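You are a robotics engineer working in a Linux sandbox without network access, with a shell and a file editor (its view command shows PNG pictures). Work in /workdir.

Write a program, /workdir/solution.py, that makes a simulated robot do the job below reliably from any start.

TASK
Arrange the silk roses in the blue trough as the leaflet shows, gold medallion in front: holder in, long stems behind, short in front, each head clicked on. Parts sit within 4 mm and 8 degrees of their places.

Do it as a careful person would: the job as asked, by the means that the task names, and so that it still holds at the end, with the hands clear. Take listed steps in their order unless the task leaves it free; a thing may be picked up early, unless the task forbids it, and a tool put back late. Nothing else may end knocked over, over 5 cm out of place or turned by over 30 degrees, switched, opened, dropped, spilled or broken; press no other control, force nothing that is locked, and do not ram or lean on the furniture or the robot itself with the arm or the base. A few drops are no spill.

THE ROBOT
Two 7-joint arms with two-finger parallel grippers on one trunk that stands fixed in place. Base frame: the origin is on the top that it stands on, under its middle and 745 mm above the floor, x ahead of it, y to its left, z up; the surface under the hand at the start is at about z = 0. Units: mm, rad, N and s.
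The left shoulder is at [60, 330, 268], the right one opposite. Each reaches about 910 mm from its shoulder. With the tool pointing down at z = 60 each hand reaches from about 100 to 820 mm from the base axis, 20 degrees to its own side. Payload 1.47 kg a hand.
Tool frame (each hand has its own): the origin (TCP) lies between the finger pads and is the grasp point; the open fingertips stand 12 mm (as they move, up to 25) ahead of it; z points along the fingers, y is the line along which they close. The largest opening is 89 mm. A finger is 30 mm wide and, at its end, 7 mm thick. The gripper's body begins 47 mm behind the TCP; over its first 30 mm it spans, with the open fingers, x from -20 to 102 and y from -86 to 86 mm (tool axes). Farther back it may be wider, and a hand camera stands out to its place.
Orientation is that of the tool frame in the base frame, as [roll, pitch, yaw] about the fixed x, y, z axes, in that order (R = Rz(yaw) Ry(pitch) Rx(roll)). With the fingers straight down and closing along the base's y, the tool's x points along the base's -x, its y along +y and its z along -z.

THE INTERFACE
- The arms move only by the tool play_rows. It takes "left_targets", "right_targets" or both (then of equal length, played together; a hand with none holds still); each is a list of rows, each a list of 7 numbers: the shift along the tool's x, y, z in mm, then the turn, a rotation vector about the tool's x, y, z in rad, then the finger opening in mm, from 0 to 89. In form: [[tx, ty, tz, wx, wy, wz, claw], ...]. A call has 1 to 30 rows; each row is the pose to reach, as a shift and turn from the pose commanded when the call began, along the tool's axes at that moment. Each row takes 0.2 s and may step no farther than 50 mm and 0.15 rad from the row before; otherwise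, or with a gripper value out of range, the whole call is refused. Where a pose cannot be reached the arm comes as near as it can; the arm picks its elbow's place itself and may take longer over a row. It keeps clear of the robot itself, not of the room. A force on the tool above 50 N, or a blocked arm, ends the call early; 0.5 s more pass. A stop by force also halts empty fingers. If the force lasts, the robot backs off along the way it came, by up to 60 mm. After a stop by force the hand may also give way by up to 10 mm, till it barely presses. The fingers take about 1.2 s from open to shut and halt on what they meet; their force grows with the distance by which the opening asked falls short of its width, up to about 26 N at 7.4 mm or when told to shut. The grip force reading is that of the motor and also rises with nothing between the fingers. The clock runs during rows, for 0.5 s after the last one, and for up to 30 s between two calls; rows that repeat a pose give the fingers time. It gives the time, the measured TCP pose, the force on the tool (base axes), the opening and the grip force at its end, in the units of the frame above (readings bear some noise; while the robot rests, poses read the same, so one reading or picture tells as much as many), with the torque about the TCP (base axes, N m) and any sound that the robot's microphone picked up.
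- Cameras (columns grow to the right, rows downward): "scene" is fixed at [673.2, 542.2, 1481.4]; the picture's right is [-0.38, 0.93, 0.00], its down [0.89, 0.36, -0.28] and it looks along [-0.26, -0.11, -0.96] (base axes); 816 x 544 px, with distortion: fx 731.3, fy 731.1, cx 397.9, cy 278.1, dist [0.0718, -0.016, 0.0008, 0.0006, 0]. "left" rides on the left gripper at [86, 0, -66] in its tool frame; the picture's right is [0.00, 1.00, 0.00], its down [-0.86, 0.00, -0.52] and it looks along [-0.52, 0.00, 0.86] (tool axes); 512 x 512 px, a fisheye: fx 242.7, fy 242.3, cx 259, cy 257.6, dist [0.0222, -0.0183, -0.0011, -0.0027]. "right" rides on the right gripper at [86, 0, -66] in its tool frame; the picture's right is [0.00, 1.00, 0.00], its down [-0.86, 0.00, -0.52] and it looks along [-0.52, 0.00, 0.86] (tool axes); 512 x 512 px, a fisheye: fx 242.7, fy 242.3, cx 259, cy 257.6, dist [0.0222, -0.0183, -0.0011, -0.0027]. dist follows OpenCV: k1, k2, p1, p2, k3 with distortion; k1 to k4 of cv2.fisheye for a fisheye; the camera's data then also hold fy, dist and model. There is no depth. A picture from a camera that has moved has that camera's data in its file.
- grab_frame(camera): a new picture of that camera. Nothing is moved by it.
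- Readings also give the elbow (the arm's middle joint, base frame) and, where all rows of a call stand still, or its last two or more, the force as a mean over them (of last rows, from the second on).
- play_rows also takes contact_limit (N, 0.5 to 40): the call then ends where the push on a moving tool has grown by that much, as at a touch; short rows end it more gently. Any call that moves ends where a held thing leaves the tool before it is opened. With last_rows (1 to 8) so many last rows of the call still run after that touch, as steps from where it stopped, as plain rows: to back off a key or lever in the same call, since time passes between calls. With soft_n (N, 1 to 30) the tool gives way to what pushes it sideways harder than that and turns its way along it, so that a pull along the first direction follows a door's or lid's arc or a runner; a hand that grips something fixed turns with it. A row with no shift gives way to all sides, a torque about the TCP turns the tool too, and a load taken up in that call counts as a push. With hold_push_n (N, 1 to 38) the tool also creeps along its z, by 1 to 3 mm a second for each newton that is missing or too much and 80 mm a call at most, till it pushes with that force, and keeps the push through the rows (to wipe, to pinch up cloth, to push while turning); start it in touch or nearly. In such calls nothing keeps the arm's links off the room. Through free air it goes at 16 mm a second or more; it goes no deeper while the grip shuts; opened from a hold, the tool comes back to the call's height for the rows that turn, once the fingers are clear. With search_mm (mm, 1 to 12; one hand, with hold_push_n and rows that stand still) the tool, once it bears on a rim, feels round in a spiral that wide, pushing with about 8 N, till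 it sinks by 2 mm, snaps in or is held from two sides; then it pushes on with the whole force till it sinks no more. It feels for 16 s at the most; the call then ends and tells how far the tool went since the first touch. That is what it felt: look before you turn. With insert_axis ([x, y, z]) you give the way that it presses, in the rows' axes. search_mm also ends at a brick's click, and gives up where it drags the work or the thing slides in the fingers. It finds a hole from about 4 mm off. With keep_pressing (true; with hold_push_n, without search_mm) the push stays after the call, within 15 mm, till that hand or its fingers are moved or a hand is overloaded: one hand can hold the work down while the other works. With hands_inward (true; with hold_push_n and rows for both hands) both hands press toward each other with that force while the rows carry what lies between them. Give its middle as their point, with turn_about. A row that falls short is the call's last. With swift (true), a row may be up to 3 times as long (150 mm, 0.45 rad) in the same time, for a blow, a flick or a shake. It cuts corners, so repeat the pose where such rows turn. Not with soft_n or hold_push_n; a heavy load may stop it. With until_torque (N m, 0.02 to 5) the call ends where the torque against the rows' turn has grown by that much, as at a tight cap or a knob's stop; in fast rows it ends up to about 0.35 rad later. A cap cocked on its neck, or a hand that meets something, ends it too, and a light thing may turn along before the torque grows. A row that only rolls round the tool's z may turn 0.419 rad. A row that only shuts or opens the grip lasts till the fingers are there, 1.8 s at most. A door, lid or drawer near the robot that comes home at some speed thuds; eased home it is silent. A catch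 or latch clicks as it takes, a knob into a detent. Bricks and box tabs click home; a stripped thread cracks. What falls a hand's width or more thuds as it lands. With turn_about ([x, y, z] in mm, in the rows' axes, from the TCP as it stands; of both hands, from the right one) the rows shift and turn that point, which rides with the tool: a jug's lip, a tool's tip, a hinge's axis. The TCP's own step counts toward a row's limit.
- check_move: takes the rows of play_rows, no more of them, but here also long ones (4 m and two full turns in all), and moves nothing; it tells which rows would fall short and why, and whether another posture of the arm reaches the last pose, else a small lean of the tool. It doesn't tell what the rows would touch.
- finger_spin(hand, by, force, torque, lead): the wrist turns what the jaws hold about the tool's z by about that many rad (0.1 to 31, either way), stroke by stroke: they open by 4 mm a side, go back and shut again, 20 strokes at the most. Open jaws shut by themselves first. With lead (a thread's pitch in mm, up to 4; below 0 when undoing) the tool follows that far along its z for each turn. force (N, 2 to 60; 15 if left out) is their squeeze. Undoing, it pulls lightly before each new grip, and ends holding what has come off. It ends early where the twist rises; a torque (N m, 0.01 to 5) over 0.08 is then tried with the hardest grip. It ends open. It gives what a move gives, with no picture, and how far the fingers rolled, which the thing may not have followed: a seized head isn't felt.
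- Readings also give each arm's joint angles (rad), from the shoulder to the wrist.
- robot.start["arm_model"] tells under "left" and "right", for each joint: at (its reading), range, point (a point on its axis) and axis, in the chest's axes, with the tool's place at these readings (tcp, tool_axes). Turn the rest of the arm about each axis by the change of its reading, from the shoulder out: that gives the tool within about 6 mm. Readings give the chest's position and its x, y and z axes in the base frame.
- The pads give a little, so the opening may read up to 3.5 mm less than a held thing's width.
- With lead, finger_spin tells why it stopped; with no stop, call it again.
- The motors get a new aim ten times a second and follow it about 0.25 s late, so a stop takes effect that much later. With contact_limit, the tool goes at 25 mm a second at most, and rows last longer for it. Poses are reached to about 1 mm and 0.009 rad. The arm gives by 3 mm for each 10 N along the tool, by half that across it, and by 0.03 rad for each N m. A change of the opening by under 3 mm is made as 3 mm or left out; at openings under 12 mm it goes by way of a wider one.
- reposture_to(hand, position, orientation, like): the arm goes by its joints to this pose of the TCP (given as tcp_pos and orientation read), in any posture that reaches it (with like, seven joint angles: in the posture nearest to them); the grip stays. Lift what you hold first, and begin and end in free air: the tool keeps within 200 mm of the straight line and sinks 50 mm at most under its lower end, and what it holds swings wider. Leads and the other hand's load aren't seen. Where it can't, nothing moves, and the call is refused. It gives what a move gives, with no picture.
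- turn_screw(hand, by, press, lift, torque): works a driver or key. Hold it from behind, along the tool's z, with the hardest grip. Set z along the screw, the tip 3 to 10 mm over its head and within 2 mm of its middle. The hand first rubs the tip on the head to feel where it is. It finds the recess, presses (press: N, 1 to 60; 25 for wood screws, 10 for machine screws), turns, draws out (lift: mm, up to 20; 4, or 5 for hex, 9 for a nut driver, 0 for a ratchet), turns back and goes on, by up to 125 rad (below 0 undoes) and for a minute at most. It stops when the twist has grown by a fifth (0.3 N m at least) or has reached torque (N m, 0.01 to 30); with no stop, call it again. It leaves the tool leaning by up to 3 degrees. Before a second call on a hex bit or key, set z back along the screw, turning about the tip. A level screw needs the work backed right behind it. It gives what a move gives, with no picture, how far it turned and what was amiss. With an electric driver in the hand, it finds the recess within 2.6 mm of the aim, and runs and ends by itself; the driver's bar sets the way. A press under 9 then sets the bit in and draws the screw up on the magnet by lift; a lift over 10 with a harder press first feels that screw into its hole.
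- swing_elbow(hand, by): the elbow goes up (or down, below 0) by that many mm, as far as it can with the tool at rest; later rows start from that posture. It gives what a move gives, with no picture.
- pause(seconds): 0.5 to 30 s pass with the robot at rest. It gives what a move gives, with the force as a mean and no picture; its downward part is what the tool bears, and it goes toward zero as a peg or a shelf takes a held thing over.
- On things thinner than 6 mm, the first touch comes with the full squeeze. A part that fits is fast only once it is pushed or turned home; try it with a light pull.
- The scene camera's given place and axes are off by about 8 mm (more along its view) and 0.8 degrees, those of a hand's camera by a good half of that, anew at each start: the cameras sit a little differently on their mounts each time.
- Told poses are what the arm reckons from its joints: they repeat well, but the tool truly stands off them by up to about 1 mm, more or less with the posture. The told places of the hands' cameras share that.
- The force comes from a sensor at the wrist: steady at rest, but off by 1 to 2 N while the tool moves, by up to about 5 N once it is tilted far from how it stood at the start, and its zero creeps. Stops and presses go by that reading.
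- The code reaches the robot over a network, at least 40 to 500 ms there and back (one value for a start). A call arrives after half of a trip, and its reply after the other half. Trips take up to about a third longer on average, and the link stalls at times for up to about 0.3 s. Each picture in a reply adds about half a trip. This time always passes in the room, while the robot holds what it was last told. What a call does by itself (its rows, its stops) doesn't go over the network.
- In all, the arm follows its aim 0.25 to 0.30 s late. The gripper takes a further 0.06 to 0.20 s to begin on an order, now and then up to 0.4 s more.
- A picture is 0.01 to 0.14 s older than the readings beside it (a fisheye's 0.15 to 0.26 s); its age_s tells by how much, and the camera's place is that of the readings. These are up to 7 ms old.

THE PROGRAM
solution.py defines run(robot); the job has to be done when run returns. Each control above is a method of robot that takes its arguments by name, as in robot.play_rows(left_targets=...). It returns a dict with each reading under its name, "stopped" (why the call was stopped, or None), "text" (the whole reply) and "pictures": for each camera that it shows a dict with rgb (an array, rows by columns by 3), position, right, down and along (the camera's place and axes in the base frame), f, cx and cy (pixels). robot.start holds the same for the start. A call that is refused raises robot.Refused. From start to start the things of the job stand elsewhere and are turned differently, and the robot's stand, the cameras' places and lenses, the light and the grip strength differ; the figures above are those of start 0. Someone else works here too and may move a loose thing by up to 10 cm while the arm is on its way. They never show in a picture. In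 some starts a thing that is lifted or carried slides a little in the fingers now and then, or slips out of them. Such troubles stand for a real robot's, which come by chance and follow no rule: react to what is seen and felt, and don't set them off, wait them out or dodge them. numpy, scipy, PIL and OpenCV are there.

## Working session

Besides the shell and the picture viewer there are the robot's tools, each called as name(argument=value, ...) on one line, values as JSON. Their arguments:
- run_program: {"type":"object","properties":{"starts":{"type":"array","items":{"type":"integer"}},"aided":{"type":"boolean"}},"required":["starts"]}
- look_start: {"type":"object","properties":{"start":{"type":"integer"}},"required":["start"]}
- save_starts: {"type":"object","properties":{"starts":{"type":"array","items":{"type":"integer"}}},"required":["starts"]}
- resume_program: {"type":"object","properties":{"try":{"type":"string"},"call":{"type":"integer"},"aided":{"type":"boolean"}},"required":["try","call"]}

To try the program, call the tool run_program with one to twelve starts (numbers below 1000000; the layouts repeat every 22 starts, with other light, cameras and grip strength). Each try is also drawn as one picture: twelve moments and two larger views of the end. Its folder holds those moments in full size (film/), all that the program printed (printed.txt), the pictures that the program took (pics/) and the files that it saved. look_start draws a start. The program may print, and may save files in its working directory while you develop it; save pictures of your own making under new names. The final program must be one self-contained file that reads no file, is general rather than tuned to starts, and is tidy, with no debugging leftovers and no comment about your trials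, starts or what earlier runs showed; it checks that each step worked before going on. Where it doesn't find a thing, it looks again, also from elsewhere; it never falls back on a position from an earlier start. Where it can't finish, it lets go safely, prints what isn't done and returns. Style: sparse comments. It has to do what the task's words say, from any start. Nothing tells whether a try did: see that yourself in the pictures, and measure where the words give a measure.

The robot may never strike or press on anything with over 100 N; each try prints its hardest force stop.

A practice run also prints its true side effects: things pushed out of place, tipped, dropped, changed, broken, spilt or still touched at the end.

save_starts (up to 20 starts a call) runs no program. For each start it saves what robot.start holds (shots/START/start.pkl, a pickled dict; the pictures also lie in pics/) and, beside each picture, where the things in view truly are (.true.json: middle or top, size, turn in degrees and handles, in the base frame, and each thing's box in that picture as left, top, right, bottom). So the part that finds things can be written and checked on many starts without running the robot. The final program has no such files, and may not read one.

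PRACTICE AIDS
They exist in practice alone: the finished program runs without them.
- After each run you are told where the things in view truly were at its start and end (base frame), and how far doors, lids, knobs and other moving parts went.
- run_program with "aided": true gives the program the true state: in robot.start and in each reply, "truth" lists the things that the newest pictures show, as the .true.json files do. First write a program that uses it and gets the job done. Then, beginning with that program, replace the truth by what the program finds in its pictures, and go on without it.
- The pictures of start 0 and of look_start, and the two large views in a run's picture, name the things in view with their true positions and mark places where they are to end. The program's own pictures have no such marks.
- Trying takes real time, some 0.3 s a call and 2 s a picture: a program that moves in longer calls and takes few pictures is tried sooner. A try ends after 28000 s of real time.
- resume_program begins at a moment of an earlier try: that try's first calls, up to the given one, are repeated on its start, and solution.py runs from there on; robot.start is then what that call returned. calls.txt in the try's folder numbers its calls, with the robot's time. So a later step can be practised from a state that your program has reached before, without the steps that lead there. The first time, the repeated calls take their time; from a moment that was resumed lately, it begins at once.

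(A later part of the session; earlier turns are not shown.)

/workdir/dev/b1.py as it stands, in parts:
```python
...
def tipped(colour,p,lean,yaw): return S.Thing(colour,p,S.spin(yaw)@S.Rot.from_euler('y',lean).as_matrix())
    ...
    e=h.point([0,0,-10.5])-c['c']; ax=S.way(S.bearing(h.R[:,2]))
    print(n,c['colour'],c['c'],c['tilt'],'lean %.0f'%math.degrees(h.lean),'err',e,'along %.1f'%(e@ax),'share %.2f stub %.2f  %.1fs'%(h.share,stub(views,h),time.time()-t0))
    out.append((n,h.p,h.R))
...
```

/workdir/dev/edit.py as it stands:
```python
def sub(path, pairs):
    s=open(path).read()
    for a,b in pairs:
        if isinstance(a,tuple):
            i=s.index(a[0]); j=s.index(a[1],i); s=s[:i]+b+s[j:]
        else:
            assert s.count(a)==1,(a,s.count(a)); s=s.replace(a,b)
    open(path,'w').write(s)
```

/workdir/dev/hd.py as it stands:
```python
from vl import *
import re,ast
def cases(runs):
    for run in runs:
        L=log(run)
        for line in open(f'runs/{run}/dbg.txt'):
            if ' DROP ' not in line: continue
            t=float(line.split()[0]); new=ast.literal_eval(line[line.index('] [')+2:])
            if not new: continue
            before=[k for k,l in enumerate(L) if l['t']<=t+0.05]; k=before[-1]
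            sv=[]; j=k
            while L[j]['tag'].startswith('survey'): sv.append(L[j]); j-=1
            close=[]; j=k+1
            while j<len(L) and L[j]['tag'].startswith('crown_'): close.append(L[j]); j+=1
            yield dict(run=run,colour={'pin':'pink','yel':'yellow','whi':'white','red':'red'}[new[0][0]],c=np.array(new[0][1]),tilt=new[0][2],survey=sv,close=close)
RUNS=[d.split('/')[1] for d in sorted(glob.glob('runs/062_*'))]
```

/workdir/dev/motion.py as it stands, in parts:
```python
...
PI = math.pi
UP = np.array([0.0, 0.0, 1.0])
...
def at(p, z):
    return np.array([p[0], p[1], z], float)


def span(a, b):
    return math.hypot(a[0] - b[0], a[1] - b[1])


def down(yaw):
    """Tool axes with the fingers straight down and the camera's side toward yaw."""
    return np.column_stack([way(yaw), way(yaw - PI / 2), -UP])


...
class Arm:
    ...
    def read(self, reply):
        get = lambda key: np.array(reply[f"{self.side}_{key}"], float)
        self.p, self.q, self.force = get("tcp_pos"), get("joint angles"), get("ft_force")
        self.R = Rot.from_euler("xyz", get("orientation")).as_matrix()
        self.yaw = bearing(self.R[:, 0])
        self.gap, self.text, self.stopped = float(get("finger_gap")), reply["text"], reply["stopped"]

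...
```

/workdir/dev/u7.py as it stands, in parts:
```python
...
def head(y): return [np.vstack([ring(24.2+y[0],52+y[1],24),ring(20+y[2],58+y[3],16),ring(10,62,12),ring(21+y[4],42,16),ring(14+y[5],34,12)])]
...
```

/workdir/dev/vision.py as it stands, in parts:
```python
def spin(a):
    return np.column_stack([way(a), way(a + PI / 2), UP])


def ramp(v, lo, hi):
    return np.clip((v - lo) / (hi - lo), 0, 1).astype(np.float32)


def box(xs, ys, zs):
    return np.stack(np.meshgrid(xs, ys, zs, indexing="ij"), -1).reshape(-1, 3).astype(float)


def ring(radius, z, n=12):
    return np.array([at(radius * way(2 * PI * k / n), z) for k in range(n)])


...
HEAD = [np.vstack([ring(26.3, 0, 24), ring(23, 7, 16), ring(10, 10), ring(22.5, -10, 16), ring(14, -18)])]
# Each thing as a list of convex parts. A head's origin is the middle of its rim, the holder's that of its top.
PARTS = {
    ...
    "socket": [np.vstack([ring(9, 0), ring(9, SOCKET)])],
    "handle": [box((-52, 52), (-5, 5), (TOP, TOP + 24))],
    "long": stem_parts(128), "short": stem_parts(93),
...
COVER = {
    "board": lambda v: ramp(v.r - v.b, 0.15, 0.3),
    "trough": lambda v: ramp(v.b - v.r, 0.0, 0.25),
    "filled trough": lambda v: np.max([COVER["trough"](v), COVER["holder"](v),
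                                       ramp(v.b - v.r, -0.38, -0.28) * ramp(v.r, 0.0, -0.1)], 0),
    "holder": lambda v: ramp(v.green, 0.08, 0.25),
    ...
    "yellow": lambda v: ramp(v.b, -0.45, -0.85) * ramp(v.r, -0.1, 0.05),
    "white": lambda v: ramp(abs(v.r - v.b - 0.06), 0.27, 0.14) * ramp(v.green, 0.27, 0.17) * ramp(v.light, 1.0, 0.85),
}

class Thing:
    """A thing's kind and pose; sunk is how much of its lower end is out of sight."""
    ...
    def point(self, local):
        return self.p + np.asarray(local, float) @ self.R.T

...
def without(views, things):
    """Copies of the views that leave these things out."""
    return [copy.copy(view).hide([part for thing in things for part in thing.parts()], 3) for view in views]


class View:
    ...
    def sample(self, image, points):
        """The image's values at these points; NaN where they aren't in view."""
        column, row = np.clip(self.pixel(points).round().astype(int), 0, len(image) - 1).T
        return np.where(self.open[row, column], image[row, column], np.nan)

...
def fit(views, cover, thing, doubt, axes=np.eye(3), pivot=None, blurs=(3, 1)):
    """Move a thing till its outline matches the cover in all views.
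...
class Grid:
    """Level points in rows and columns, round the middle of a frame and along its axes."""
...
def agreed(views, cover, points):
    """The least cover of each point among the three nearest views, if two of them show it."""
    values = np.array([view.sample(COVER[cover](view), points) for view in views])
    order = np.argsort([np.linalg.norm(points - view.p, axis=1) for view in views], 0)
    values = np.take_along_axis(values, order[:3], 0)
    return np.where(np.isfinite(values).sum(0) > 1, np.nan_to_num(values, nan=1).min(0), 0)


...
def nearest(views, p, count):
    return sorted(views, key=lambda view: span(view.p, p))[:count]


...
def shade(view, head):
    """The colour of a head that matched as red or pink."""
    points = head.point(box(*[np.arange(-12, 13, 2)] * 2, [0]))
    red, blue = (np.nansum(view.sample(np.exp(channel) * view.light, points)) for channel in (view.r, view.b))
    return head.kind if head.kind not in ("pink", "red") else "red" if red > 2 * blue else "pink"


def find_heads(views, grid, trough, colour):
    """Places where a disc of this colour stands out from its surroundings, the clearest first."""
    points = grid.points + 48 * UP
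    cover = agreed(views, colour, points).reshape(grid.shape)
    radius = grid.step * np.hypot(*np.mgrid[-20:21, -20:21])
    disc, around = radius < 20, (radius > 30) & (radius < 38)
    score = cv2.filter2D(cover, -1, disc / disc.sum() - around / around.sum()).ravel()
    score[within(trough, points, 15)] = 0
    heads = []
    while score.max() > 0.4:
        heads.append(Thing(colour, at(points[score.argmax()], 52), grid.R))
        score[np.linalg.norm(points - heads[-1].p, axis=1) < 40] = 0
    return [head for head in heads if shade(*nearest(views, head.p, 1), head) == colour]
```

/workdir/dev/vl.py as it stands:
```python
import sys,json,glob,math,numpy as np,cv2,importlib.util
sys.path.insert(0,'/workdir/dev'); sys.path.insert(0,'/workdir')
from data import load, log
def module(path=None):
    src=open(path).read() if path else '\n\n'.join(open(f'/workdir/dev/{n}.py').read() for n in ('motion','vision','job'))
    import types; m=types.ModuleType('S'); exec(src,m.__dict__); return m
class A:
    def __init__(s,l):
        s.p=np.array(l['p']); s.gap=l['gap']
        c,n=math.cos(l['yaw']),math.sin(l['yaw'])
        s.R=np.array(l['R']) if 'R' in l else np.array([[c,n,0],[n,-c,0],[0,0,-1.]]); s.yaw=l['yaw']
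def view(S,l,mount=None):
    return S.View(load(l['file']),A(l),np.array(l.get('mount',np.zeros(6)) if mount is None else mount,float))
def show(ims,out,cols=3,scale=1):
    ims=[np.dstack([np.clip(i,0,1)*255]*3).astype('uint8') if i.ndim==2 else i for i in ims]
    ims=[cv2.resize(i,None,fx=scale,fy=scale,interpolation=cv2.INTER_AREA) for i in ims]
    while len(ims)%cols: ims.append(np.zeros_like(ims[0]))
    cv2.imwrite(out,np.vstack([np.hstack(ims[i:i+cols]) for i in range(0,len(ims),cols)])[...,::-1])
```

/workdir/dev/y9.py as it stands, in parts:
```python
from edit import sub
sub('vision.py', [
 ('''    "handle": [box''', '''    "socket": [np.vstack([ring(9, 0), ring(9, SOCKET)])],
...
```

```bash
cd /workdir/dev && cp job.py job_v3.bak && cp vision.py vision_v3.bak && python - <<'EOF'
from edit import sub
sub('vision.py', [
('''def ramp(v, lo, hi):''', '''def tipped(yaw, lean):
    return spin(yaw) @ Rot.from_euler("y", lean).as_matrix()


def ramp(v, lo, hi):'''),
('''# Each thing as a list''', '''# Lean and height of a head at rest: on its pin, on its stub, on its side and upside down.
SIDE = 0.89, 33.6
RESTS = (0, 52), (0, 40), SIDE, (PI, 19.5)
# Each thing as a list'''),
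('''    "handle": [''', '''    "pin": [np.vstack([ring(6.5, 0), ring(6.5, 12.5), ring(2.2, 20.5)])],
    "handle": ['''),
('''    "white": lambda v: ramp(abs(v.r - v.b - 0.06), 0.27, 0.14) * ramp(v.green, 0.27, 0.17) * ramp(v.light, 1.0, 0.85),
}''', '''    "pale": lambda v: ramp(abs(v.r - v.b - 0.06), 0.27, 0.14) * ramp(v.green, 0.27, 0.17),
    "white": lambda v: COVER["pale"](v) * ramp(v.light, 1.0, 0.85),
}
OUTSIDE = {"pink": "pink", "red": "red", "yellow": "yellow", "white": "pale"}'''),
('''def find_heads(views, grid, trough, colour):
    """Places where a disc of this colour stands out from its surroundings, the clearest first."""
    points = grid.points + 48 * UP
    cover = agreed(views, colour, points).reshape(grid.shape)''', '''def find_heads(views, grid, trough, colour, fallen=False):
    """Places where a disc of this colour stands out from its surroundings, the clearest first."""
    points = grid.points + (25 if fallen else 48) * UP
    cover = agreed(views, OUTSIDE[colour] if fallen else colour, points).reshape(grid.shape)'''),
('''    return [head for head in heads if shade(*nearest(views, head.p, 1), head) == colour]''',
'''    return [head for head in heads if shade(*nearest(views, head.p, 1), head) == colour]


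def fit_head(views, head):
    """How a head rests, and whether that is one of the usual ways. Its green stub tells which end is up."""
    def merit(seen):
        stub = seen.point(box((-3, 3), (-3, 3), (-22, -28)))
        return seen.gain * (1 + np.mean([np.nan_to_num(view.sample(COVER["stem"](view), stub)) for view in views]))

    cover = OUTSIDE[head.kind]
    guesses = [Thing(head.kind, at(head.p, z), tipped(head.yaw + k * PI / 3, lean))
               for lean, z in RESTS for k in range(6 if 0 < lean < PI else 1)]
    usual = [fit(views, cover, guess, (8, 8, 0, 0, 0, 0.5), blurs=(5, 2)) for guess in guesses]
    free = max((fit(views, cover, guess, (8, 8, 8, 0.5, 0.5, 0.5), blurs=(4, 2)) for guess in usual), key=merit)
    usual = max(usual, key=merit)
    return (free, False) if merit(free) > 1.15 * merit(usual) else (usual, True)'''),
])
EOF
cd .. && cat > dev/b2.py <<'EOF'
from hd import *
import time,pickle
src='\n\n'.join(open(f'dev/{n}.py').read() for n in ('motion','vision','job')).replace("    return (free, False)","    print('   ratio %.2f gain %.2f free %.0f z %.0f usual %.0f'%(merit(free)/merit(usual),free.gain/usual.gain,math.degrees(free.lean),free.p[2],math.degrees(usual.lean)),end=' ')\n    return (free, False)")
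open('/tmp/s.py','w').write(src); S=module('/tmp/s.py'); np.set_printoptions(precision=1,suppress=True)
th=lambda t,z:S.Thing('trough',S.at(t['centre'],z),S.spin(math.radians(t['yaw'])))
for n,c in enumerate(cases(RUNS)):
    if len(c['close'])<3 or c['c'][2]>60: continue
    T=[t for l in c['survey']+c['close'] for t in l['truth']]
    board=th([t for t in T if 'board' in t['name']][0],0); trough=th([t for t in T if 'trough' in t['name']][0],0)
    sv=[view(S,l) for l in c['survey']]; g=S.Grid(board,760,300,2)
    F=[[(round(S.span(h.p,c['c']))) for h in S.find_heads(sv,g,trough,c['colour'],f)] for f in (False,True)]
    views=[view(S,l) for l in c['close']]; t0=time.time()
    others={}
    for t in T:
        if 'silk' in t['name'] and np.linalg.norm(t['centre']-c['c'])>10: others[tuple(t['centre'])]=S.Thing('red',S.at(t['centre'],52))
    views=S.without(views,[*others.values(),trough])
    h,u=S.fit_head(views,S.Thing(c['colour'],c['c']+np.random.default_rng(n).normal(0,4,3)))
    e=h.point([0,0,-10.5])-c['c']
    print('|',n,c['colour'],c['tilt'],'lean %.0f'%math.degrees(h.lean),u,'err',e,'share %.2f %.1fs'%(h.share,time.time()-t0),F)
EOF
python dev/b2.py
```

```text
   ratio 0.98 gain 1.00 free 50 z 33 usual 51 | 0 pink 51 lean 51 True err [-0.9  0.1 -0. ] share 0.95 0.8s [[139, 5], [6, 143]]
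   ratio 1.84 gain 1.01 free 132 z 26 usual 51 | 1 yellow 135 lean 132 False err [-0.1 -2.  -1.3] share 0.83 1.2s [[8], [6]]
   ratio 1.00 gain 1.00 free 51 z 34 usual 51 | 2 pink 52 lean 51 True err [-1.1 -1.1 -0. ] share 0.95 0.9s [[3, 180], [192, 7]]
   ratio 1.96 gain 1.05 free 149 z 25 usual 51 | 3 yellow 141 lean 149 False err [ 1.4 -3.1  0.2] share 0.82 1.2s [[8], [6]]
   ratio 1.02 gain 1.04 free 177 z 22 usual 180 | 4 red 180 lean 180 True err [0.5 0.7 0. ] share 0.78 1.2s [[2], [6]]
   ratio 1.01 gain 1.01 free 49 z 31 usual 51 | 5 pink 50 lean 51 True err [ 0.6 -1.1 -0. ] share 0.95 0.9s [[121, 6], [126, 6]]
   ratio 1.03 gain 1.04 free 174 z 23 usual 180 | 6 yellow 180 lean 180 True err [-0.9 -0.1  0. ] share 0.76 1.3s [[], []]
   ratio 1.29 gain 1.15 free 56 z 27 usual 51 | 7 pink 50 lean 56 False err [-0.8  0.4  2.7] share 0.96 1.1s [[227], [228]]
   ratio 0.91 gain 1.00 free 167 z 30 usual 180 | 8 white 180 lean 180 True err [1.2 1.8 0. ] share 0.82 1.0s [[175], [184, 181, 5, 184, 188]]
   ratio 0.95 gain 1.02 free 177 z 24 usual 180 | 11 pink 180 lean 180 True err [0.2 0.6 0. ] share 0.80 0.9s [[316, 5], [320, 3]]
   ratio 1.00 gain 1.00 free 5 z 39 usual 0 | 12 yellow 0 lean 0 True err [-0.4  1.1 -0.5] share 0.95 1.2s [[2], [7]]
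   ratio 1.00 gain 1.03 free 176 z 22 usual 180 | 13 pink 180 lean 180 True err [0.1 1.6 0. ] share 0.80 1.3s [[2], [349]]
   ratio 0.88 gain 1.02 free 29 z 42 usual 51 | 14 white 50 lean 51 True err [ 1.   0.1 -0. ] share 0.97 1.0s [[163, 7], [7, 169, 180]]
   ratio 0.88 gain 1.02 free 36 z 34 usual 51 | 16 white 50 lean 51 True err [-0.3  0.5 -0. ] share 0.98 1.2s [[2, 64], [68, 6, 151]]
   ratio 1.31 gain 1.11 free 73 z 36 usual 51 | 17 pink 75 lean 73 False err [-0.6 -0.9  1. ] share 0.94 1.2s [[411, 5], [411, 8]]
   ratio 1.00 gain 1.00 free 3 z 40 usual 0 | 18 pink 0 lean 0 True err [-0.3 -0.4 -0.5] share 0.98 0.9s [[289, 3], [292, 6]]
   ratio 0.85 gain 1.70 free 22 z 61 usual 180 | 19 white 180 lean 180 True err [ 1.9 -0.5  0. ] share 0.83 1.5s [[208], [213, 10, 161]]
   ratio 1.02 gain 1.02 free 178 z 23 usual 180 | 20 red 180 lean 180 True err [0.1 0.5 0. ] share 0.80 0.9s [[5], [7]]
   ratio 0.97 gain 1.02 free 41 z 34 usual 51 | 21 white 50 lean 51 True err [ 1.  -0.5 -0. ] share 0.98 1.4s [[5], [6, 197, 168]]
   ratio 0.98 gain 1.00 free 52 z 34 usual 51 | 22 pink 51 lean 51 True err [ 1.5 -0.5 -0. ] share 0.94 0.9s [[10, 283], [7, 287]]
   ratio 0.98 gain 1.02 free 171 z 22 usual 180 | 23 yellow 180 lean 180 True err [-0.8  0.1  0. ] share 0.78 1.3s [[], [6]]
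   ratio 0.98 gain 1.04 free 173 z 23 usual 180 | 24 pink 180 lean 180 True err [0.5 0.3 0. ] share 0.79 1.3s [[231, 8], [236, 5]]
   ratio 1.01 gain 1.01 free 178 z 22 usual 180 | 25 red 180 lean 180 True err [ 0.3 -0.4  0. ] share 0.79 0.8s [[4], [5]]
   ratio 1.10 gain 1.03 free 40 z 40 usual 51 | 26 white 51 lean 51 True err [ 2.3 -1.8 -0. ] share 0.97 0.9s [[176], [184, 254, 11, 245, 267]]
```

```bash
cd /workdir; ls; ls dev; wc -l dev/motion.py dev/vision.py dev/job.py; cat dev/build.sh
```

```text
dbg.txt
dev
pics
runs
shots
solution.py
start0
v
a1.py
a2.py
a3.py
a4.py
a5.py
a6.py
a7.py
a8.py
a9.py
aid.py
aid2_body.py
b1.py
b2.py
build.sh
c3.npy
cam.py
data.py
dbg.py
drop.py
e1.py
e10.py
e11.py
e12.py
e2.py
e3.py
e4.py
e5.py
e6.py
e7.py
e8.py
e9.py
edit.py
final.py
final_v1.txt
hd.py
hold.py
hprobe.py
job.py
job_v1.bak
job_v2.bak
job_v3.bak
judge.py
kin.py
lay.py
lean.py
mont.py
motion.py
motion_v1.bak
motion_v2.bak
mounts.pkl
off.py
pecks.sh
pk.py
pk2.py
pk3.py
rec.sh
res.py
show.sh
solution_v3.bak
t1.py
t10.py
t11.py
t2.py
t3.py
t4.py
t5.py
t6.py
t7.py
t8.py
t9.py
tmp.py
u1.py
u10.py
u2.py
u3.py
u4.py
u5.py
u6.py
u7.py
u8.py
u9.py
vis0.py
vision.py
vision_v1.bak
vision_v2.bak
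vision_v3.bak
vl.py
w1.py
w10.py
w11.py
w12.py
w13.py
w14.py
w15.py
w16.py
w2.py
w3.py
w4.py
w5.py
w6.py
w7.py
w8.py
w9.py
x1.py
x2.py
x3.py
x4.py
x5.py
x6.py
x7.py
x8.py
x9.py
xlib.py
y1.py
y2.py
y3.py
y4.py
y5.py
y6.py
y7.py
y8.py
y9.py
z1.py
z10.py
z2.py
z3.py
z4.py
z5.py
z6.py
z7.py
z8.py
z9.py
  172 dev/motion.py
  405 dev/vision.py
  776 dev/job.py
 1353 total
cd /workdir
{ cat dev/motion.py; echo; echo; cat dev/vision.py; echo; echo; cat dev/job.py; for f in "$@"; do cat dev/$f.py; done; } > solution.py
python -c "import solution" && wc -l solution.py
```

```bash
cd /workdir; cat dev/motion.py
```

```text
"""Arrange the silk roses in the blue trough with the left arm and its camera. Units: mm, rad, N."""
import copy
import itertools
import math

import cv2
import numpy as np
from scipy.optimize import least_squares
from scipy.spatial.transform import Rotation as Rot

PI = math.pi
UP = np.array([0.0, 0.0, 1.0])


def wrap(a, period=2 * PI):
    return (a + period / 2) % period - period / 2


def way(a):
    return np.array([math.cos(a), math.sin(a), 0.0])


def at(p, z):
    return np.array([p[0], p[1], z], float)


def span(a, b):
    return math.hypot(a[0] - b[0], a[1] - b[1])


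def down(yaw):
    """Tool axes with the fingers straight down and the camera's side toward yaw."""
    return np.column_stack([way(yaw), way(yaw - PI / 2), -UP])


def turning(a, b):
    """The shortest turn from direction a to direction b."""
    axis = np.cross(a, b)
    return Rot.from_rotvec(axis / max(np.linalg.norm(axis), 1e-9) * math.atan2(np.linalg.norm(axis), a @ b)).as_matrix()


def bearing(d):
    return math.atan2(d[1], d[0])


class Trouble(Exception):
    pass


class Chain:
    """Kinematics of one arm, used to keep its elbow out of the room behind the robot."""

    def __init__(self, start, side):
        model, chest = start["arm_model"][side], np.array(start["chest position"])
        self.zero, self.limits = np.array(model["at"]), np.array(model["range"])
        self.points, self.tcp = np.array(model["point"]) + chest, np.array(model["tcp"]) + chest
        self.axes = np.array([a / np.linalg.norm(a) for a in np.array(model["axis"])])
        self.tool = np.array(model["tool_axes"]).T
        self.shoulder, self.ahead = self.points[0], way(0)

    def forward(self, q):
        R, t, points, axes = np.eye(3), np.zeros(3), [], []
        turns = Rot.from_rotvec(self.axes * (q - self.zero)[:, None]).as_matrix()
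        for p, a, turn in zip(self.points, self.axes, turns):
            points.append(R @ p + t)
            axes.append(R @ a)
            t, R = t + R @ (p - turn @ p), R @ turn
        return R @ self.tcp + t, R @ self.tool, np.array(points), np.array(axes)

    def solve(self, p, R, q):
        """Joint angles near q for a pose; None if there are none. The wrist rolls only for a tilted tool."""
        for _ in range(40):
            here, turned, points, axes = self.forward(q)
            error = np.r_[p - here, 300 * Rot.from_matrix(R @ turned.T).as_rotvec()]
            if np.linalg.norm(error) < 0.5:
                q = np.r_[q[:6], wrap(q[6])]
                room = np.minimum(q - self.limits[:, 0], self.limits[:, 1] - q)
                return q if room.min() > 0.05 and room[6] > 0.15 and q[3] > 0.6 else None
            J = np.vstack([np.cross(axes, here - points).T, 300 * axes.T])
            J[:, 4 if R[2, 2] < -0.98 else 2] = 0
            step = J.T @ np.linalg.solve(J @ J.T + 25 * np.eye(6), error)
            q = q + step / max(1.0, np.abs(step).max() / 0.3)
        return None

    def postures(self, p, R):
        """Postures for a pose that keep the camera off the robot's columns and the elbow forward."""
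        if min(span(p + 90 * R[:, 0], column) for column in ((0, 0), self.shoulder)) < 110:
            return []
        outward = bearing(p - self.shoulder)
        roll = bearing(R[:, 0]) - outward
        found = []
        for q5, q6, q7 in ((2.95, -1.2, roll - PI), (0.0, 1.2, roll)):
            for lean in (-0.35, 0.35):
                q = self.solve(p, R, np.array([-outward, lean, 0.0, 2.1, q5, q6, q7]))
                if q is not None and abs(q[2]) < 1.9:
                    found.append(q)
        return [q for q in found if ((self.forward(q)[2][2:4] - self.shoulder) @ self.ahead).min() > -175]

    def lowest(self, q0, q1):
        return min(self.forward(q0 + t * (q1 - q0))[0][2] for t in np.linspace(0, 1, 11))


class Arm:
    def __init__(self, robot, side):
        self.robot, self.side = robot, side
        self.chain = Chain(robot.start, side)
        self.read(robot.start)
        self.claw, self.wrist = 89.0, np.sign(self.q[5])

    def read(self, reply):
        get = lambda key: np.array(reply[f"{self.side}_{key}"], float)
        self.p, self.q, self.force = get("tcp_pos"), get("joint angles"), get("ft_force")
        self.R = Rot.from_euler("xyz", get("orientation")).as_matrix()
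        self.yaw = bearing(self.R[:, 0])
        self.gap, self.text, self.stopped = float(get("finger_gap")), reply["text"], reply["stopped"]

    def play(self, rows, **options):
        rows = [[float(v) for v in row] + [float(self.claw)] for row in rows]
        self.read(self.robot.play_rows(**{f"{self.side}_targets": rows}, **options))

    def shift(self, d, turn=(0, 0, 0), step=30, settle=0, **options):
        """Straight move by d (base axes). True if nothing stopped it."""
        d, turn = self.R.T @ np.asarray(d, float), np.asarray(turn, float)
        n = min(30 - settle, math.ceil(max(np.linalg.norm(d) / step, np.linalg.norm(turn) / 0.14, 1)))
        self.play([np.r_[d, turn] * min(k / n, 1) for k in range(1, n + settle + 1)], **options)
        return not self.stopped and "out of reach" not in self.text

    def move(self, p, R=None, **options):
        R = down(self.yaw) if R is None else R
        return self.shift(p - self.p, Rot.from_matrix(self.R.T @ R).as_rotvec(), **options)

    def grip(self, claw):
        self.claw = claw
        self.play([np.zeros(6)] * 2)

    def swing(self, q, floor, splits=3):
        """Go by the joints to posture q, in shorter hops where one would dip or is refused."""
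        p, R = self.chain.forward(q)[:2]
        if not splits or self.chain.lowest(self.q, q) > floor - 12:
            try:
                self.read(self.robot.reposture_to(
                    hand=self.side, position=p.tolist(), like=q.tolist(),
                    orientation=Rot.from_matrix(R).as_euler("xyz").tolist()))
                return not self.stopped and np.linalg.norm(self.p - p) < 15
            except self.robot.Refused:
                if not splits:
                    return False
        half = (self.q + q) / 2
        p, R = self.chain.forward(half)[:2]
        raised = self.chain.solve(at(p, max(p[2], floor)), R, half)
        return self.swing(half if raised is None else raised, floor, splits - 1) and self.swing(q, floor, splits - 1)

    def travel(self, p, R):
        """Go through free air to a pose, in a posture that keeps the elbow clear."""
        floor = min(self.p[2], p[2])
        cost = lambda q: (q[5] * self.wrist < 0, np.abs(q - self.q)[:4].max())
        for q in sorted(self.chain.postures(p, R), key=cost):
            if (q[5] * self.q[5] > 0 or self.turn_wrist()) and self.swing(q, floor):
                return True
            if self.stopped:
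                break
        return False

    def turn_wrist(self):
        """Turn the wrist over, in the free air ahead. Turned over, it lets the elbow stay farther forward."""
        chain = self.chain
        options = chain.postures(chain.shoulder + 350 * chain.ahead + 60 * UP, down(bearing(chain.ahead) + PI / 2))
        for sign in (np.sign(self.q[5]), -np.sign(self.q[5])):
            q = min((q for q in options if q[5] * sign > 0), key=lambda q: np.abs(q - self.q)[:4].max())
            if not self.swing(q, min(self.p[2], 280)):
                return False
        return True
```

```bash
cd /workdir; cat dev/vision.py
```

```text
def spin(a):
    return np.column_stack([way(a), way(a + PI / 2), UP])


def tipped(yaw, lean):
    return spin(yaw) @ Rot.from_euler("y", lean).as_matrix()


def ramp(v, lo, hi):
    return np.clip((v - lo) / (hi - lo), 0, 1).astype(np.float32)


def box(xs, ys, zs):
    return np.stack(np.meshgrid(xs, ys, zs, indexing="ij"), -1).reshape(-1, 3).astype(float)


def ring(radius, z, n=12):
    return np.array([at(radius * way(2 * PI * k / n), z) for k in range(n)])


def rounded(length, width, radius, z):
    corners = box(np.linspace(-1, 1, 5), (-1, 1), [0]) * [length / 2 - radius, width / 2 - radius, 0]
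    return np.vstack([ring(radius, z, 16) + corner for corner in corners])


def stem_parts(length):
    """A stem with its foot at the origin; the lower leaf points along x."""
    outline = [(0, 1), (0.2, 7.2), (0.45, 9.9), (0.75, 6.6), (1, 0)]
    leaf = np.array([[3.3 + 18.9 * t, side * w, 44 + 24.1 * t] for t, w in outline for side in (-1, 1)])
    shaft = np.vstack([ring(2.6, 0), ring(3.8, 5), ring(3.8, length - 8)])
    peg = np.vstack([ring(2.2, length - 8), ring(2.2, length)])
    return [shaft, peg, leaf - 1.7 * UP, leaf * [-1, 1, 1] + 1.7 * UP]


BOARD, SOCKET, FLOOR, TOP = 9.0, 22.0, 44.0, 80.0
LENGTH = {"long": 128.0, "short": 93.0}
HOLES = box((-66, 0, 66), (-28, 28), [0])
HEAD = [np.vstack([ring(26.3, 0, 24), ring(23, 7, 16), ring(10, 10), ring(22.5, -10, 16), ring(14, -18)])]
# Lean and height of a head at rest: on its pin, on its stub, on its side and upside down.
SIDE = 0.89, 33.6
RESTS = (0, 52), (0, 40), SIDE, (PI, 19.5)
# Each thing as a list of convex parts. A head's origin is the middle of its rim, the holder's that of its top.
PARTS = {
    "trough": [np.vstack([rounded(211, 106, 14, 81), rounded(207, 102, 12, 85), rounded(202, 97, 10, 43),
                          rounded(160, 60, 10, 9)])],
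    "holder": [np.vstack([rounded(194, 89, 9, 0), rounded(190, 85, 9, -44)])],
    "socket": [np.vstack([ring(9, 0), ring(9, SOCKET)])],
    "pin": [np.vstack([ring(6.5, 0), ring(6.5, 12.5), ring(2.2, 20.5)])],
    "handle": [box((-52, 52), (-5, 5), (TOP, TOP + 24))],
    "long": stem_parts(128), "short": stem_parts(93),
    "pink": HEAD, "red": HEAD, "yellow": HEAD, "white": HEAD,
}
# How surely each pixel of a view shows a kind of thing, from 0 to 1.
COVER = {
    "board": lambda v: ramp(v.r - v.b, 0.15, 0.3),
    "trough": lambda v: ramp(v.b - v.r, 0.0, 0.25),
    "filled trough": lambda v: np.max([COVER["trough"](v), COVER["holder"](v),
                                       ramp(v.b - v.r, -0.38, -0.28) * ramp(v.r, 0.0, -0.1)], 0),
    "holder": lambda v: ramp(v.green, 0.08, 0.25),
    "stem": lambda v: ramp(v.green, 0.08, 0.35),
    "stem on holder": lambda v: ramp(v.green / np.median(np.r_[v.green[(abs(v.green - 0.33) < 0.15) & v.open], 0.33]),
                                     1.25, 1.6),
    "gold": lambda v: ramp(v.b, -0.45, -0.8) * ramp(v.r, 0.1, 0.25),
    "pink": lambda v: ramp(v.r + v.b, 0.15, 0.55),
    "red": lambda v: ramp(v.r + v.b, 0.2, 0.8),
    "yellow": lambda v: ramp(v.b, -0.45, -0.85) * ramp(v.r, -0.1, 0.05),
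    "pale": lambda v: ramp(abs(v.r - v.b - 0.06), 0.27, 0.14) * ramp(v.green, 0.27, 0.17),
    "white": lambda v: COVER["pale"](v) * ramp(v.light, 1.0, 0.85),
}
OUTSIDE = {"pink": "pink", "red": "red", "yellow": "yellow", "white": "pale"}


class Thing:
    """A thing's kind and pose; sunk is how much of its lower end is out of sight."""

    def __init__(self, kind, p, R=np.eye(3), sunk=-np.inf):
        self.kind, self.p, self.R, self.sunk = kind, np.asarray(p, float), R, sunk
        self.yaw, self.lean = bearing(R[:, 0]), math.acos(np.clip(R[2, 2], -1, 1))

    def point(self, local):
        return self.p + np.asarray(local, float) @ self.R.T

    def parts(self):
        return [self.point(np.maximum(part, [-np.inf, -np.inf, self.sunk])) for part in PARTS[self.kind]]

    def middle(self):
        return self.point([0, 0, LENGTH.get(self.kind, 0) / 2])

    def cloud(self):
        return np.vstack([np.linspace(part, np.roll(part, k, 0), 12).reshape(-1, 3)
                          for part in self.parts() for k in (1, len(part) // 4, len(part) // 2)])

    def moved(self, shift, turn=np.eye(3), pivot=np.zeros(3)):
        return Thing(self.kind, pivot + shift + turn @ (self.p - pivot), turn @ self.R, self.sunk)

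    def on(self, frame):
        """From the axes of frame to those of the base."""
        return self.moved(frame.p, frame.R)

    def seen_from(self, frame):
        return self.moved(-frame.p @ frame.R, frame.R.T)


def without(views, things):
    """Copies of the views that leave these things out."""
    return [copy.copy(view).hide([part for thing in things for part in thing.parts()], 3) for view in views]


class View:
    """A picture of the hand camera, white-balanced on the gripper's body."""

    def __init__(self, picture, arm, mount):
        axes = np.column_stack([picture[key] for key in ("right", "down", "along")])
        self.told = np.array(picture["position"], float), Rot.from_matrix(axes).as_matrix()
        self.f, self.c = np.array([picture["f"], picture["fy"]]), np.array([picture["cx"], picture["cy"]])
        self.k = np.array(picture["dist"], float)
        self.place(mount)
        raw = picture["rgb"].astype(np.float32)
        white = np.median(raw[-8:, 225:290], (0, 1))
        rgb = cv2.GaussianBlur(np.minimum(raw / white, 255 / white.max()), (0, 0), 0.6) + 0.02
        self.light = rgb[..., 1]
        self.r, self.b = np.log(rgb[..., 0] / self.light), np.log(rgb[..., 2] / self.light)
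        self.green = np.minimum(-0.6 * self.r - 0.5 * self.b, 0.1 - 2 * self.r)
        rows, columns = np.indices(self.light.shape)
        self.open = (np.hypot(columns - self.c[0], rows - self.c[1]) < 258) & (rows < 400)
        g, tip = 0.48 * arm.gap + 0.5, 26 - 13 * (arm.gap / 89) ** 2.5
        finger = np.vstack([box((-16, 16), (g, g + 9), [tip]), box((-16, 16), (g, g + 16), (tip - 13, tip - 42))])
        link = np.vstack([box((-14, 14), (g + 2, g + 26), [tip - 40]), box((-9, 9), (20, g + 55), [-52])])
        self.hide([arm.p + part * [1, side, 1] @ arm.R.T for part in (finger, link) for side in (-1, 1)])

    def place(self, mount):
        p, R = self.told
        self.p, self.R = p + R @ mount[:3], R @ Rot.from_rotvec(mount[3:]).as_matrix()
        return self

    def bend(self, t):
        return 1 + t ** 2 * (self.k[0] + t ** 2 * (self.k[1] + t ** 2 * (self.k[2] + t ** 2 * self.k[3])))

    def pixel(self, points):
        X = (points - self.p) @ self.R
        r = np.hypot(X[..., 0], X[..., 1]) + 1e-9
        t = np.arctan2(r, X[..., 2])
        return X[..., :2] * (t * self.bend(np.minimum(t, 1.4)) / r)[..., None] * self.f + self.c

    def hit(self, pixels, z):
        """Where the rays through these pixels meet the level z."""
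        x = (pixels - self.c) / self.f
        t = r = np.hypot(x[..., 0], x[..., 1]) + 1e-9
        for _ in range(5):
            t = r / self.bend(t)
        ray = np.concatenate([x * (np.sin(t) / r)[..., None], np.cos(t)[..., None]], -1) @ self.R.T
        return self.p + ray * ((z - self.p[2]) / np.minimum(ray[..., 2], -0.05))[..., None]

    def hide(self, parts, rim=0):
        """Leave these convex parts out of all that is measured in this view."""
        mask = np.zeros(self.open.shape, np.uint8)
        for part in parts:
            cv2.fillConvexPoly(mask, cv2.convexHull(self.pixel(part).round().astype(np.int32)), 1)
        self.open = self.open & (cv2.dilate(mask, np.ones((2 * rim + 1,) * 2, np.uint8)) == 0)
        return self

    def sample(self, image, points):
        """The image's values at these points; NaN where they aren't in view."""
        column, row = np.clip(self.pixel(points).round().astype(int), 0, len(image) - 1).T
        return np.where(self.open[row, column], image[row, column], np.nan)

    def holes(self):
        """Pixels of small dark spots in the holder's green."""
        around = cv2.medianBlur((np.clip(self.light, 0, 1) * 255).astype(np.uint8), 25) / 255
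        dark = 1 - self.light / np.maximum(around, 0.03)
        count, labels, stats, _ = cv2.connectedComponentsWithStats(((dark > 0.3) & self.open).astype(np.uint8))
        found = []
        for n in range(1, count):
            x, y, w, h, area = stats[n]
            if 8 < area < 330 and area > 0.55 * w * h and max(w, h) < 2 * min(w, h) and min(x, y) > 4:
                crop = np.s_[y - 4:y + h + 4, x - 4:x + w + 4]
                spot = cv2.dilate((labels[crop] == n).astype(np.uint8), np.ones((3, 3), np.uint8)) > 0
                if np.mean(self.green[crop][~spot] > 0.15) > 0.8 and self.open[crop][spot].all():
                    m = cv2.moments(ramp(dark[crop], 0.12, 0.42) * spot)
                    found.append([x - 4 + m["m10"] / m["m00"], y - 4 + m["m01"] / m["m00"]])
        return np.array(found).reshape(-1, 2)


class Patch:
    """The part of a view around some points, redrawn without distortion."""

    def __init__(self, view, cover, points, margin):
        rays = (points - view.p) / np.linalg.norm(points - view.p, axis=1)[:, None]
        along = rays.mean(0) / np.linalg.norm(rays.mean(0))
        side = np.cross(rays[np.argmin(rays @ along)], along)
        side /= np.linalg.norm(side)
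        self.p, self.R = view.p, np.column_stack([side, np.cross(along, side), along])
        self.f, self.corner = view.f[0], 0
        self.f *= min(1, 200 / np.ptp(self.flat(points), axis=0).max())
        flat = self.flat(points)
        self.corner, self.size = flat.min(0) - margin, tuple(int(n) for n in np.ptp(flat, axis=0) + 2 * margin)
        u, v = np.meshgrid(*[np.arange(n) + c for n, c in zip(self.size, self.corner)])
        source = view.pixel(view.p + np.dstack([u, v, np.full_like(u, self.f)]) @ self.R.T).astype(np.float32)
        self.cover = cv2.remap(cover.astype(np.float32), source, None, cv2.INTER_LINEAR)
        self.open = cv2.remap(view.open.astype(np.float32), source, None, cv2.INTER_LINEAR)

    def flat(self, points):
        X = (points - self.p) @ self.R
        return X[:, :2] / np.maximum(X[:, 2:], 5) * self.f - self.corner

    def draw(self, parts):
        canvas = np.zeros((4 * self.size[1], 4 * self.size[0]), np.uint8)
        for part in parts:
            outline = cv2.convexHull(np.clip(self.flat(part) * 64 + 24, -9e4, 9e4).astype(np.int32))
            cv2.fillConvexPoly(canvas, outline, 255, shift=4)
        return cv2.resize(canvas, self.size, interpolation=cv2.INTER_AREA) / np.float32(255)

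    def misfit(self, parts, blur):
        return cv2.GaussianBlur((self.draw(parts) - self.cover) * self.open, (0, 0), blur).ravel()


def fit(views, cover, thing, doubt, axes=np.eye(3), pivot=None, blurs=(3, 1)):
    """Move a thing till its outline matches the cover in all views.

    doubt gives the expected shifts along and turns about the axes; zeros keep them. The result tells the
    share of the outline that is covered and a gain to rank rival fits by.
    """
    pivot, points = thing.p if pivot is None else pivot, np.vstack(thing.parts())
    patches = [Patch(view, COVER[cover](view), points, 4 * blurs[0]) for view in views]
    levers = [np.linalg.norm(np.cross(axis, points - pivot), axis=1).max() for axis in axes.T]
    doubt = np.array(doubt, float)
    steps = np.diag(0.5 / np.r_[1, 1, 1, levers])[doubt > 0]
    stiff, x = np.diag(0.3 * (steps.sum(1) / doubt[doubt > 0]) ** 2), np.zeros(len(steps))

    def posed(x):
        shift, turn = (x @ steps).reshape(2, 3) @ axes.T
        return thing.moved(shift, Rot.from_rotvec(turn).as_matrix(), pivot)

    def misfit(x, blur):
        parts = posed(x).parts()
        return np.concatenate([patch.misfit(parts, blur) for patch in patches])

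    for blur in blurs:
        for _ in range(10):
            J = np.array([misfit(x + e, blur) - misfit(x - e, blur) for e in np.eye(len(x))]) / 2
            move = np.linalg.solve(J @ J.T + stiff + 0.01 * np.eye(len(x)), -J @ misfit(x, blur) - stiff @ x)
            x = x + np.clip(move, -3 * blur, 3 * blur)
            if np.abs(move).max() < 0.1 * blur:
                break
    found = posed(x)
    drawn = [patch.draw(found.parts()) * patch.open for patch in patches]
    area, met = np.array([[d.sum(), (d * patch.cover).sum()] for d, patch in zip(drawn, patches)]).T
    found.share = met.sum() / max(area.sum(), 60)
    found.gain = (2 * met - area) @ [patch.f ** -2 for patch in patches]
    return found


def match_holes(view, z, stretch):
    """The holder with its top at level z, and the numbers and pixels of its holes; None if not seen."""
    pixels = view.holes()
    spots, pattern, found = view.hit(pixels, z) @ [1, 1j, 0], HOLES @ [1, 1j, 0], None
    for a, b in itertools.combinations(spots, 2):
        for i, j in itertools.permutations(range(6), 2):
            turn = (b - a) / (pattern[j] - pattern[i])
            if abs(abs(turn) - 1) < stretch and turn.imag >= 0:
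                apart = np.abs((a + turn * (pattern - pattern[i]))[:, None] - spots)
                seen = np.flatnonzero(apart.min(1) < 3)
                if len(seen) > (len(found[1]) if found else 4):
                    near = apart.argmin(1)[seen]
                    turn, middle = np.polyfit(pattern[seen], spots[near], 1)
                    found = Thing("holder", [middle.real, middle.imag, z], spin(np.angle(turn))), seen, pixels[near]
    return found


def calibrate(sights):
    """The camera's offset on its mount and the holder's pose, from its holes in several views."""
    first = sights[0][1]

    def misfit(x):
        holes = Thing("holder", at(x[6:], first.p[2]), spin(x[8])).point(HOLES)
        errors = [view.place(x[:6]).pixel(holes[seen if holder.R[:, 0] @ first.R[:, 0] > 0 else 5 - seen]) - pixels
                  for view, holder, seen, pixels in sights]
        return np.r_[np.vstack(errors).ravel(), 0.04 * x[:3], 30 * x[3:6]]

    best = least_squares(misfit, np.r_[np.zeros(6), first.p[:2], first.yaw], x_scale="jac")
    return best.x[:6], Thing("holder", at(best.x[6:], first.p[2]), spin(best.x[8])), best.fun[:-6].std()


class Grid:
    """Level points in rows and columns, round the middle of a frame and along its axes."""

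    def __init__(self, frame, length, width, step):
        xs, ys = np.arange(-length / 2, length / 2, step), np.arange(-width / 2, width / 2, step)
        self.R, self.step, self.shape = frame.R, step, (len(xs), len(ys))
        self.points = frame.point(box(xs, ys, [0]))


def agreed(views, cover, points):
    """The least cover of each point among the three nearest views, if two of them show it."""
    values = np.array([view.sample(COVER[cover](view), points) for view in views])
    order = np.argsort([np.linalg.norm(points - view.p, axis=1) for view in views], 0)
    values = np.take_along_axis(values, order[:3], 0)
    return np.where(np.isfinite(values).sum(0) > 1, np.nan_to_num(values, nan=1).min(0), 0)


def within(trough, points, rim):
    return (np.abs((points - trough.p) @ trough.R)[..., :2] < [105 + rim, 52.5 + rim]).all(-1)


def find_outline(views, grid, kind, size):
    """The pose at which the rim of a box of this size stands out best from its surroundings, if it does."""
    cover, best = agreed(views, kind, grid.points + size[2] * UP).reshape(grid.shape), (0.15, None)
    cells = box(*[np.arange(-65, 66)] * 2, [0]).reshape(131, 131, 3)
    for yaw in np.arange(0, PI, 0.035):
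        out = (np.abs(cells @ spin(yaw)) - np.array(size) / 2 / grid.step)[..., :2].max(2)
        rim, around = (out > -3) & (out < -0.5), (out > 1.5) & (out < 6)
        score = cv2.filter2D(cover, -1, rim / rim.sum() - around / around.sum(), borderType=cv2.BORDER_CONSTANT)
        if score.max() > best[0]:
            best = score.max(), Thing(kind, grid.points[score.argmax()], grid.R @ spin(yaw))
    return best[1]


def best_fit(views, cover, guesses, doubt):
    rough = [fit(views, cover, guess, doubt, blurs=(doubt[0] / 1.6,)) for guess in guesses]
    return fit(views, cover, max(rough, key=lambda stem: stem.gain), doubt, blurs=(2, 1))


def nearest(views, p, count):
    return sorted(views, key=lambda view: span(view.p, p))[:count]


def find_standing(views, grid, trough):
    """The stems that stand outside the trough: in a socket, on the board or on a socket's rim."""
    points, tried, stems = grid.points[~within(trough, grid.points, 3)], [], []
    spots = points[agreed(views, "stem", points + 50 * UP) > 0.3]
    height = np.mean([agreed(views, "stem", spots + z * UP) for z in range(34, 94, 6)], 0)
    for spot in spots[np.argsort(-height)[:(height > 0.75).sum()]]:
        if all(span(spot, p) > 12 for p in tried + [stem.p for stem in stems]):
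            guesses = [Thing(kind, at(spot, BOARD + raised), spin(k * PI / 3), SOCKET - raised)
                       for kind in LENGTH for k in range(3) for raised in (0, SOCKET)]
            stem = best_fit(nearest(views, spot, 3), "stem", guesses, (4, 4, 0, 0, 0, 1))
            stems += [stem] * bool(stem.share > 0.75)
            tried.append(spot)
    return stems


def find_fallen(views, grid, trough, known, kinds, hints=()):
    """Stems of these kinds that lie or lean beside the trough or on it, the clearest first."""
    stems = []
    for cover, hidden, low, least in (("stem", [trough], 4, 0), ("stem on holder", [], TOP + 3, 0.01)):
        shown, levels = without(views, known + hidden + stems), low + np.arange(0, 90, 5)
        filled = np.array([agreed(shown, cover, grid.points + z * UP) for z in levels]) > 0.5
        mask = cv2.dilate(filled.any(0).reshape(grid.shape).astype(np.uint8), np.ones((5, 5), np.uint8))
        count, labels = cv2.connectedComponents(mask)
        for n in range(1, count):
            level, cell = np.nonzero(filled & (labels.ravel() == n))
            cloud = grid.points[cell] + levels[level, None] * UP
            if len(cloud) > 60:
                axis = np.linalg.svd(cloud - cloud.mean(0), full_matrices=False)[2][0]
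                ends = np.percentile((cloud - cloud.mean(0)) @ axis, [1, 99])
                middle = cloud.mean(0) + ends.mean() * axis
                if ends[1] - ends[0] > 40:
                    guesses = lying(middle, axis, kinds) + [hint for hint in hints if span(hint.middle(), middle) < 40]
                    stem = best_fit(nearest(shown, middle, 3), cover, guesses, (8, 8, 8, 0.5, 0.5, 0.5))
                    stems += [stem] * bool(stem.share > 0.5 and stem.gain > least)
    return sorted(stems, key=lambda stem: -stem.gain)


def lying(middle, axis, kinds):
    """The ways in which a stem may lie along an axis."""
    side = np.cross(UP, axis) / np.linalg.norm(np.cross(UP, axis))
    return [Thing(kind, middle - z * LENGTH[kind] / 2, np.column_stack([side, np.cross(z, side), z]) @ spin(roll))
            for kind in kinds for z in (axis, -axis) for roll in (-PI / 4, 0, PI / 4, PI / 2)]


def shade(view, head):
    """The colour of a head that matched as red or pink."""
    points = head.point(box(*[np.arange(-12, 13, 2)] * 2, [0]))
    red, blue = (np.nansum(view.sample(np.exp(channel) * view.light, points)) for channel in (view.r, view.b))
    return head.kind if head.kind not in ("pink", "red") else "red" if red > 2 * blue else "pink"


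def find_heads(views, grid, trough, colour, fallen=False):
    """Places where a disc of this colour stands out from its surroundings, the clearest first."""
    points = grid.points + (25 if fallen else 48) * UP
    cover = agreed(views, OUTSIDE[colour] if fallen else colour, points).reshape(grid.shape)
    radius = grid.step * np.hypot(*np.mgrid[-20:21, -20:21])
    disc, around = radius < 20, (radius > 30) & (radius < 38)
    score = cv2.filter2D(cover, -1, disc / disc.sum() - around / around.sum()).ravel()
    score[within(trough, points, 15)] = 0
    heads = []
    while score.max() > 0.4:
        heads.append(Thing(colour, at(points[score.argmax()], 52), grid.R))
        score[np.linalg.norm(points - heads[-1].p, axis=1) < 40] = 0
    return [head for head in heads if shade(*nearest(views, head.p, 1), head) == colour]


def fit_head(views, head):
    """How a head rests, and whether that is one of the usual ways. Its green stub tells which end is up."""
    def merit(seen):
        stub = seen.point(box((-3, 3), (-3, 3), (-22, -28)))
        return seen.gain * (1 + np.mean([np.nan_to_num(view.sample(COVER["stem"](view), stub)) for view in views]))

    cover = OUTSIDE[head.kind]
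    guesses = [Thing(head.kind, at(head.p, z), tipped(head.yaw + k * PI / 3, lean))
               for lean, z in RESTS for k in range(6 if 0 < lean < PI else 1)]
    usual = [fit(views, cover, guess, (8, 8, 0, 0, 0, 0.5), blurs=(5, 2)) for guess in guesses]
    free = max((fit(views, cover, guess, (8, 8, 8, 0.5, 0.5, 0.5), blurs=(4, 2)) for guess in usual), key=merit)
    usual = max(usual, key=merit)
    return (free, False) if merit(free) > 1.15 * merit(usual) else (usual, True)
```

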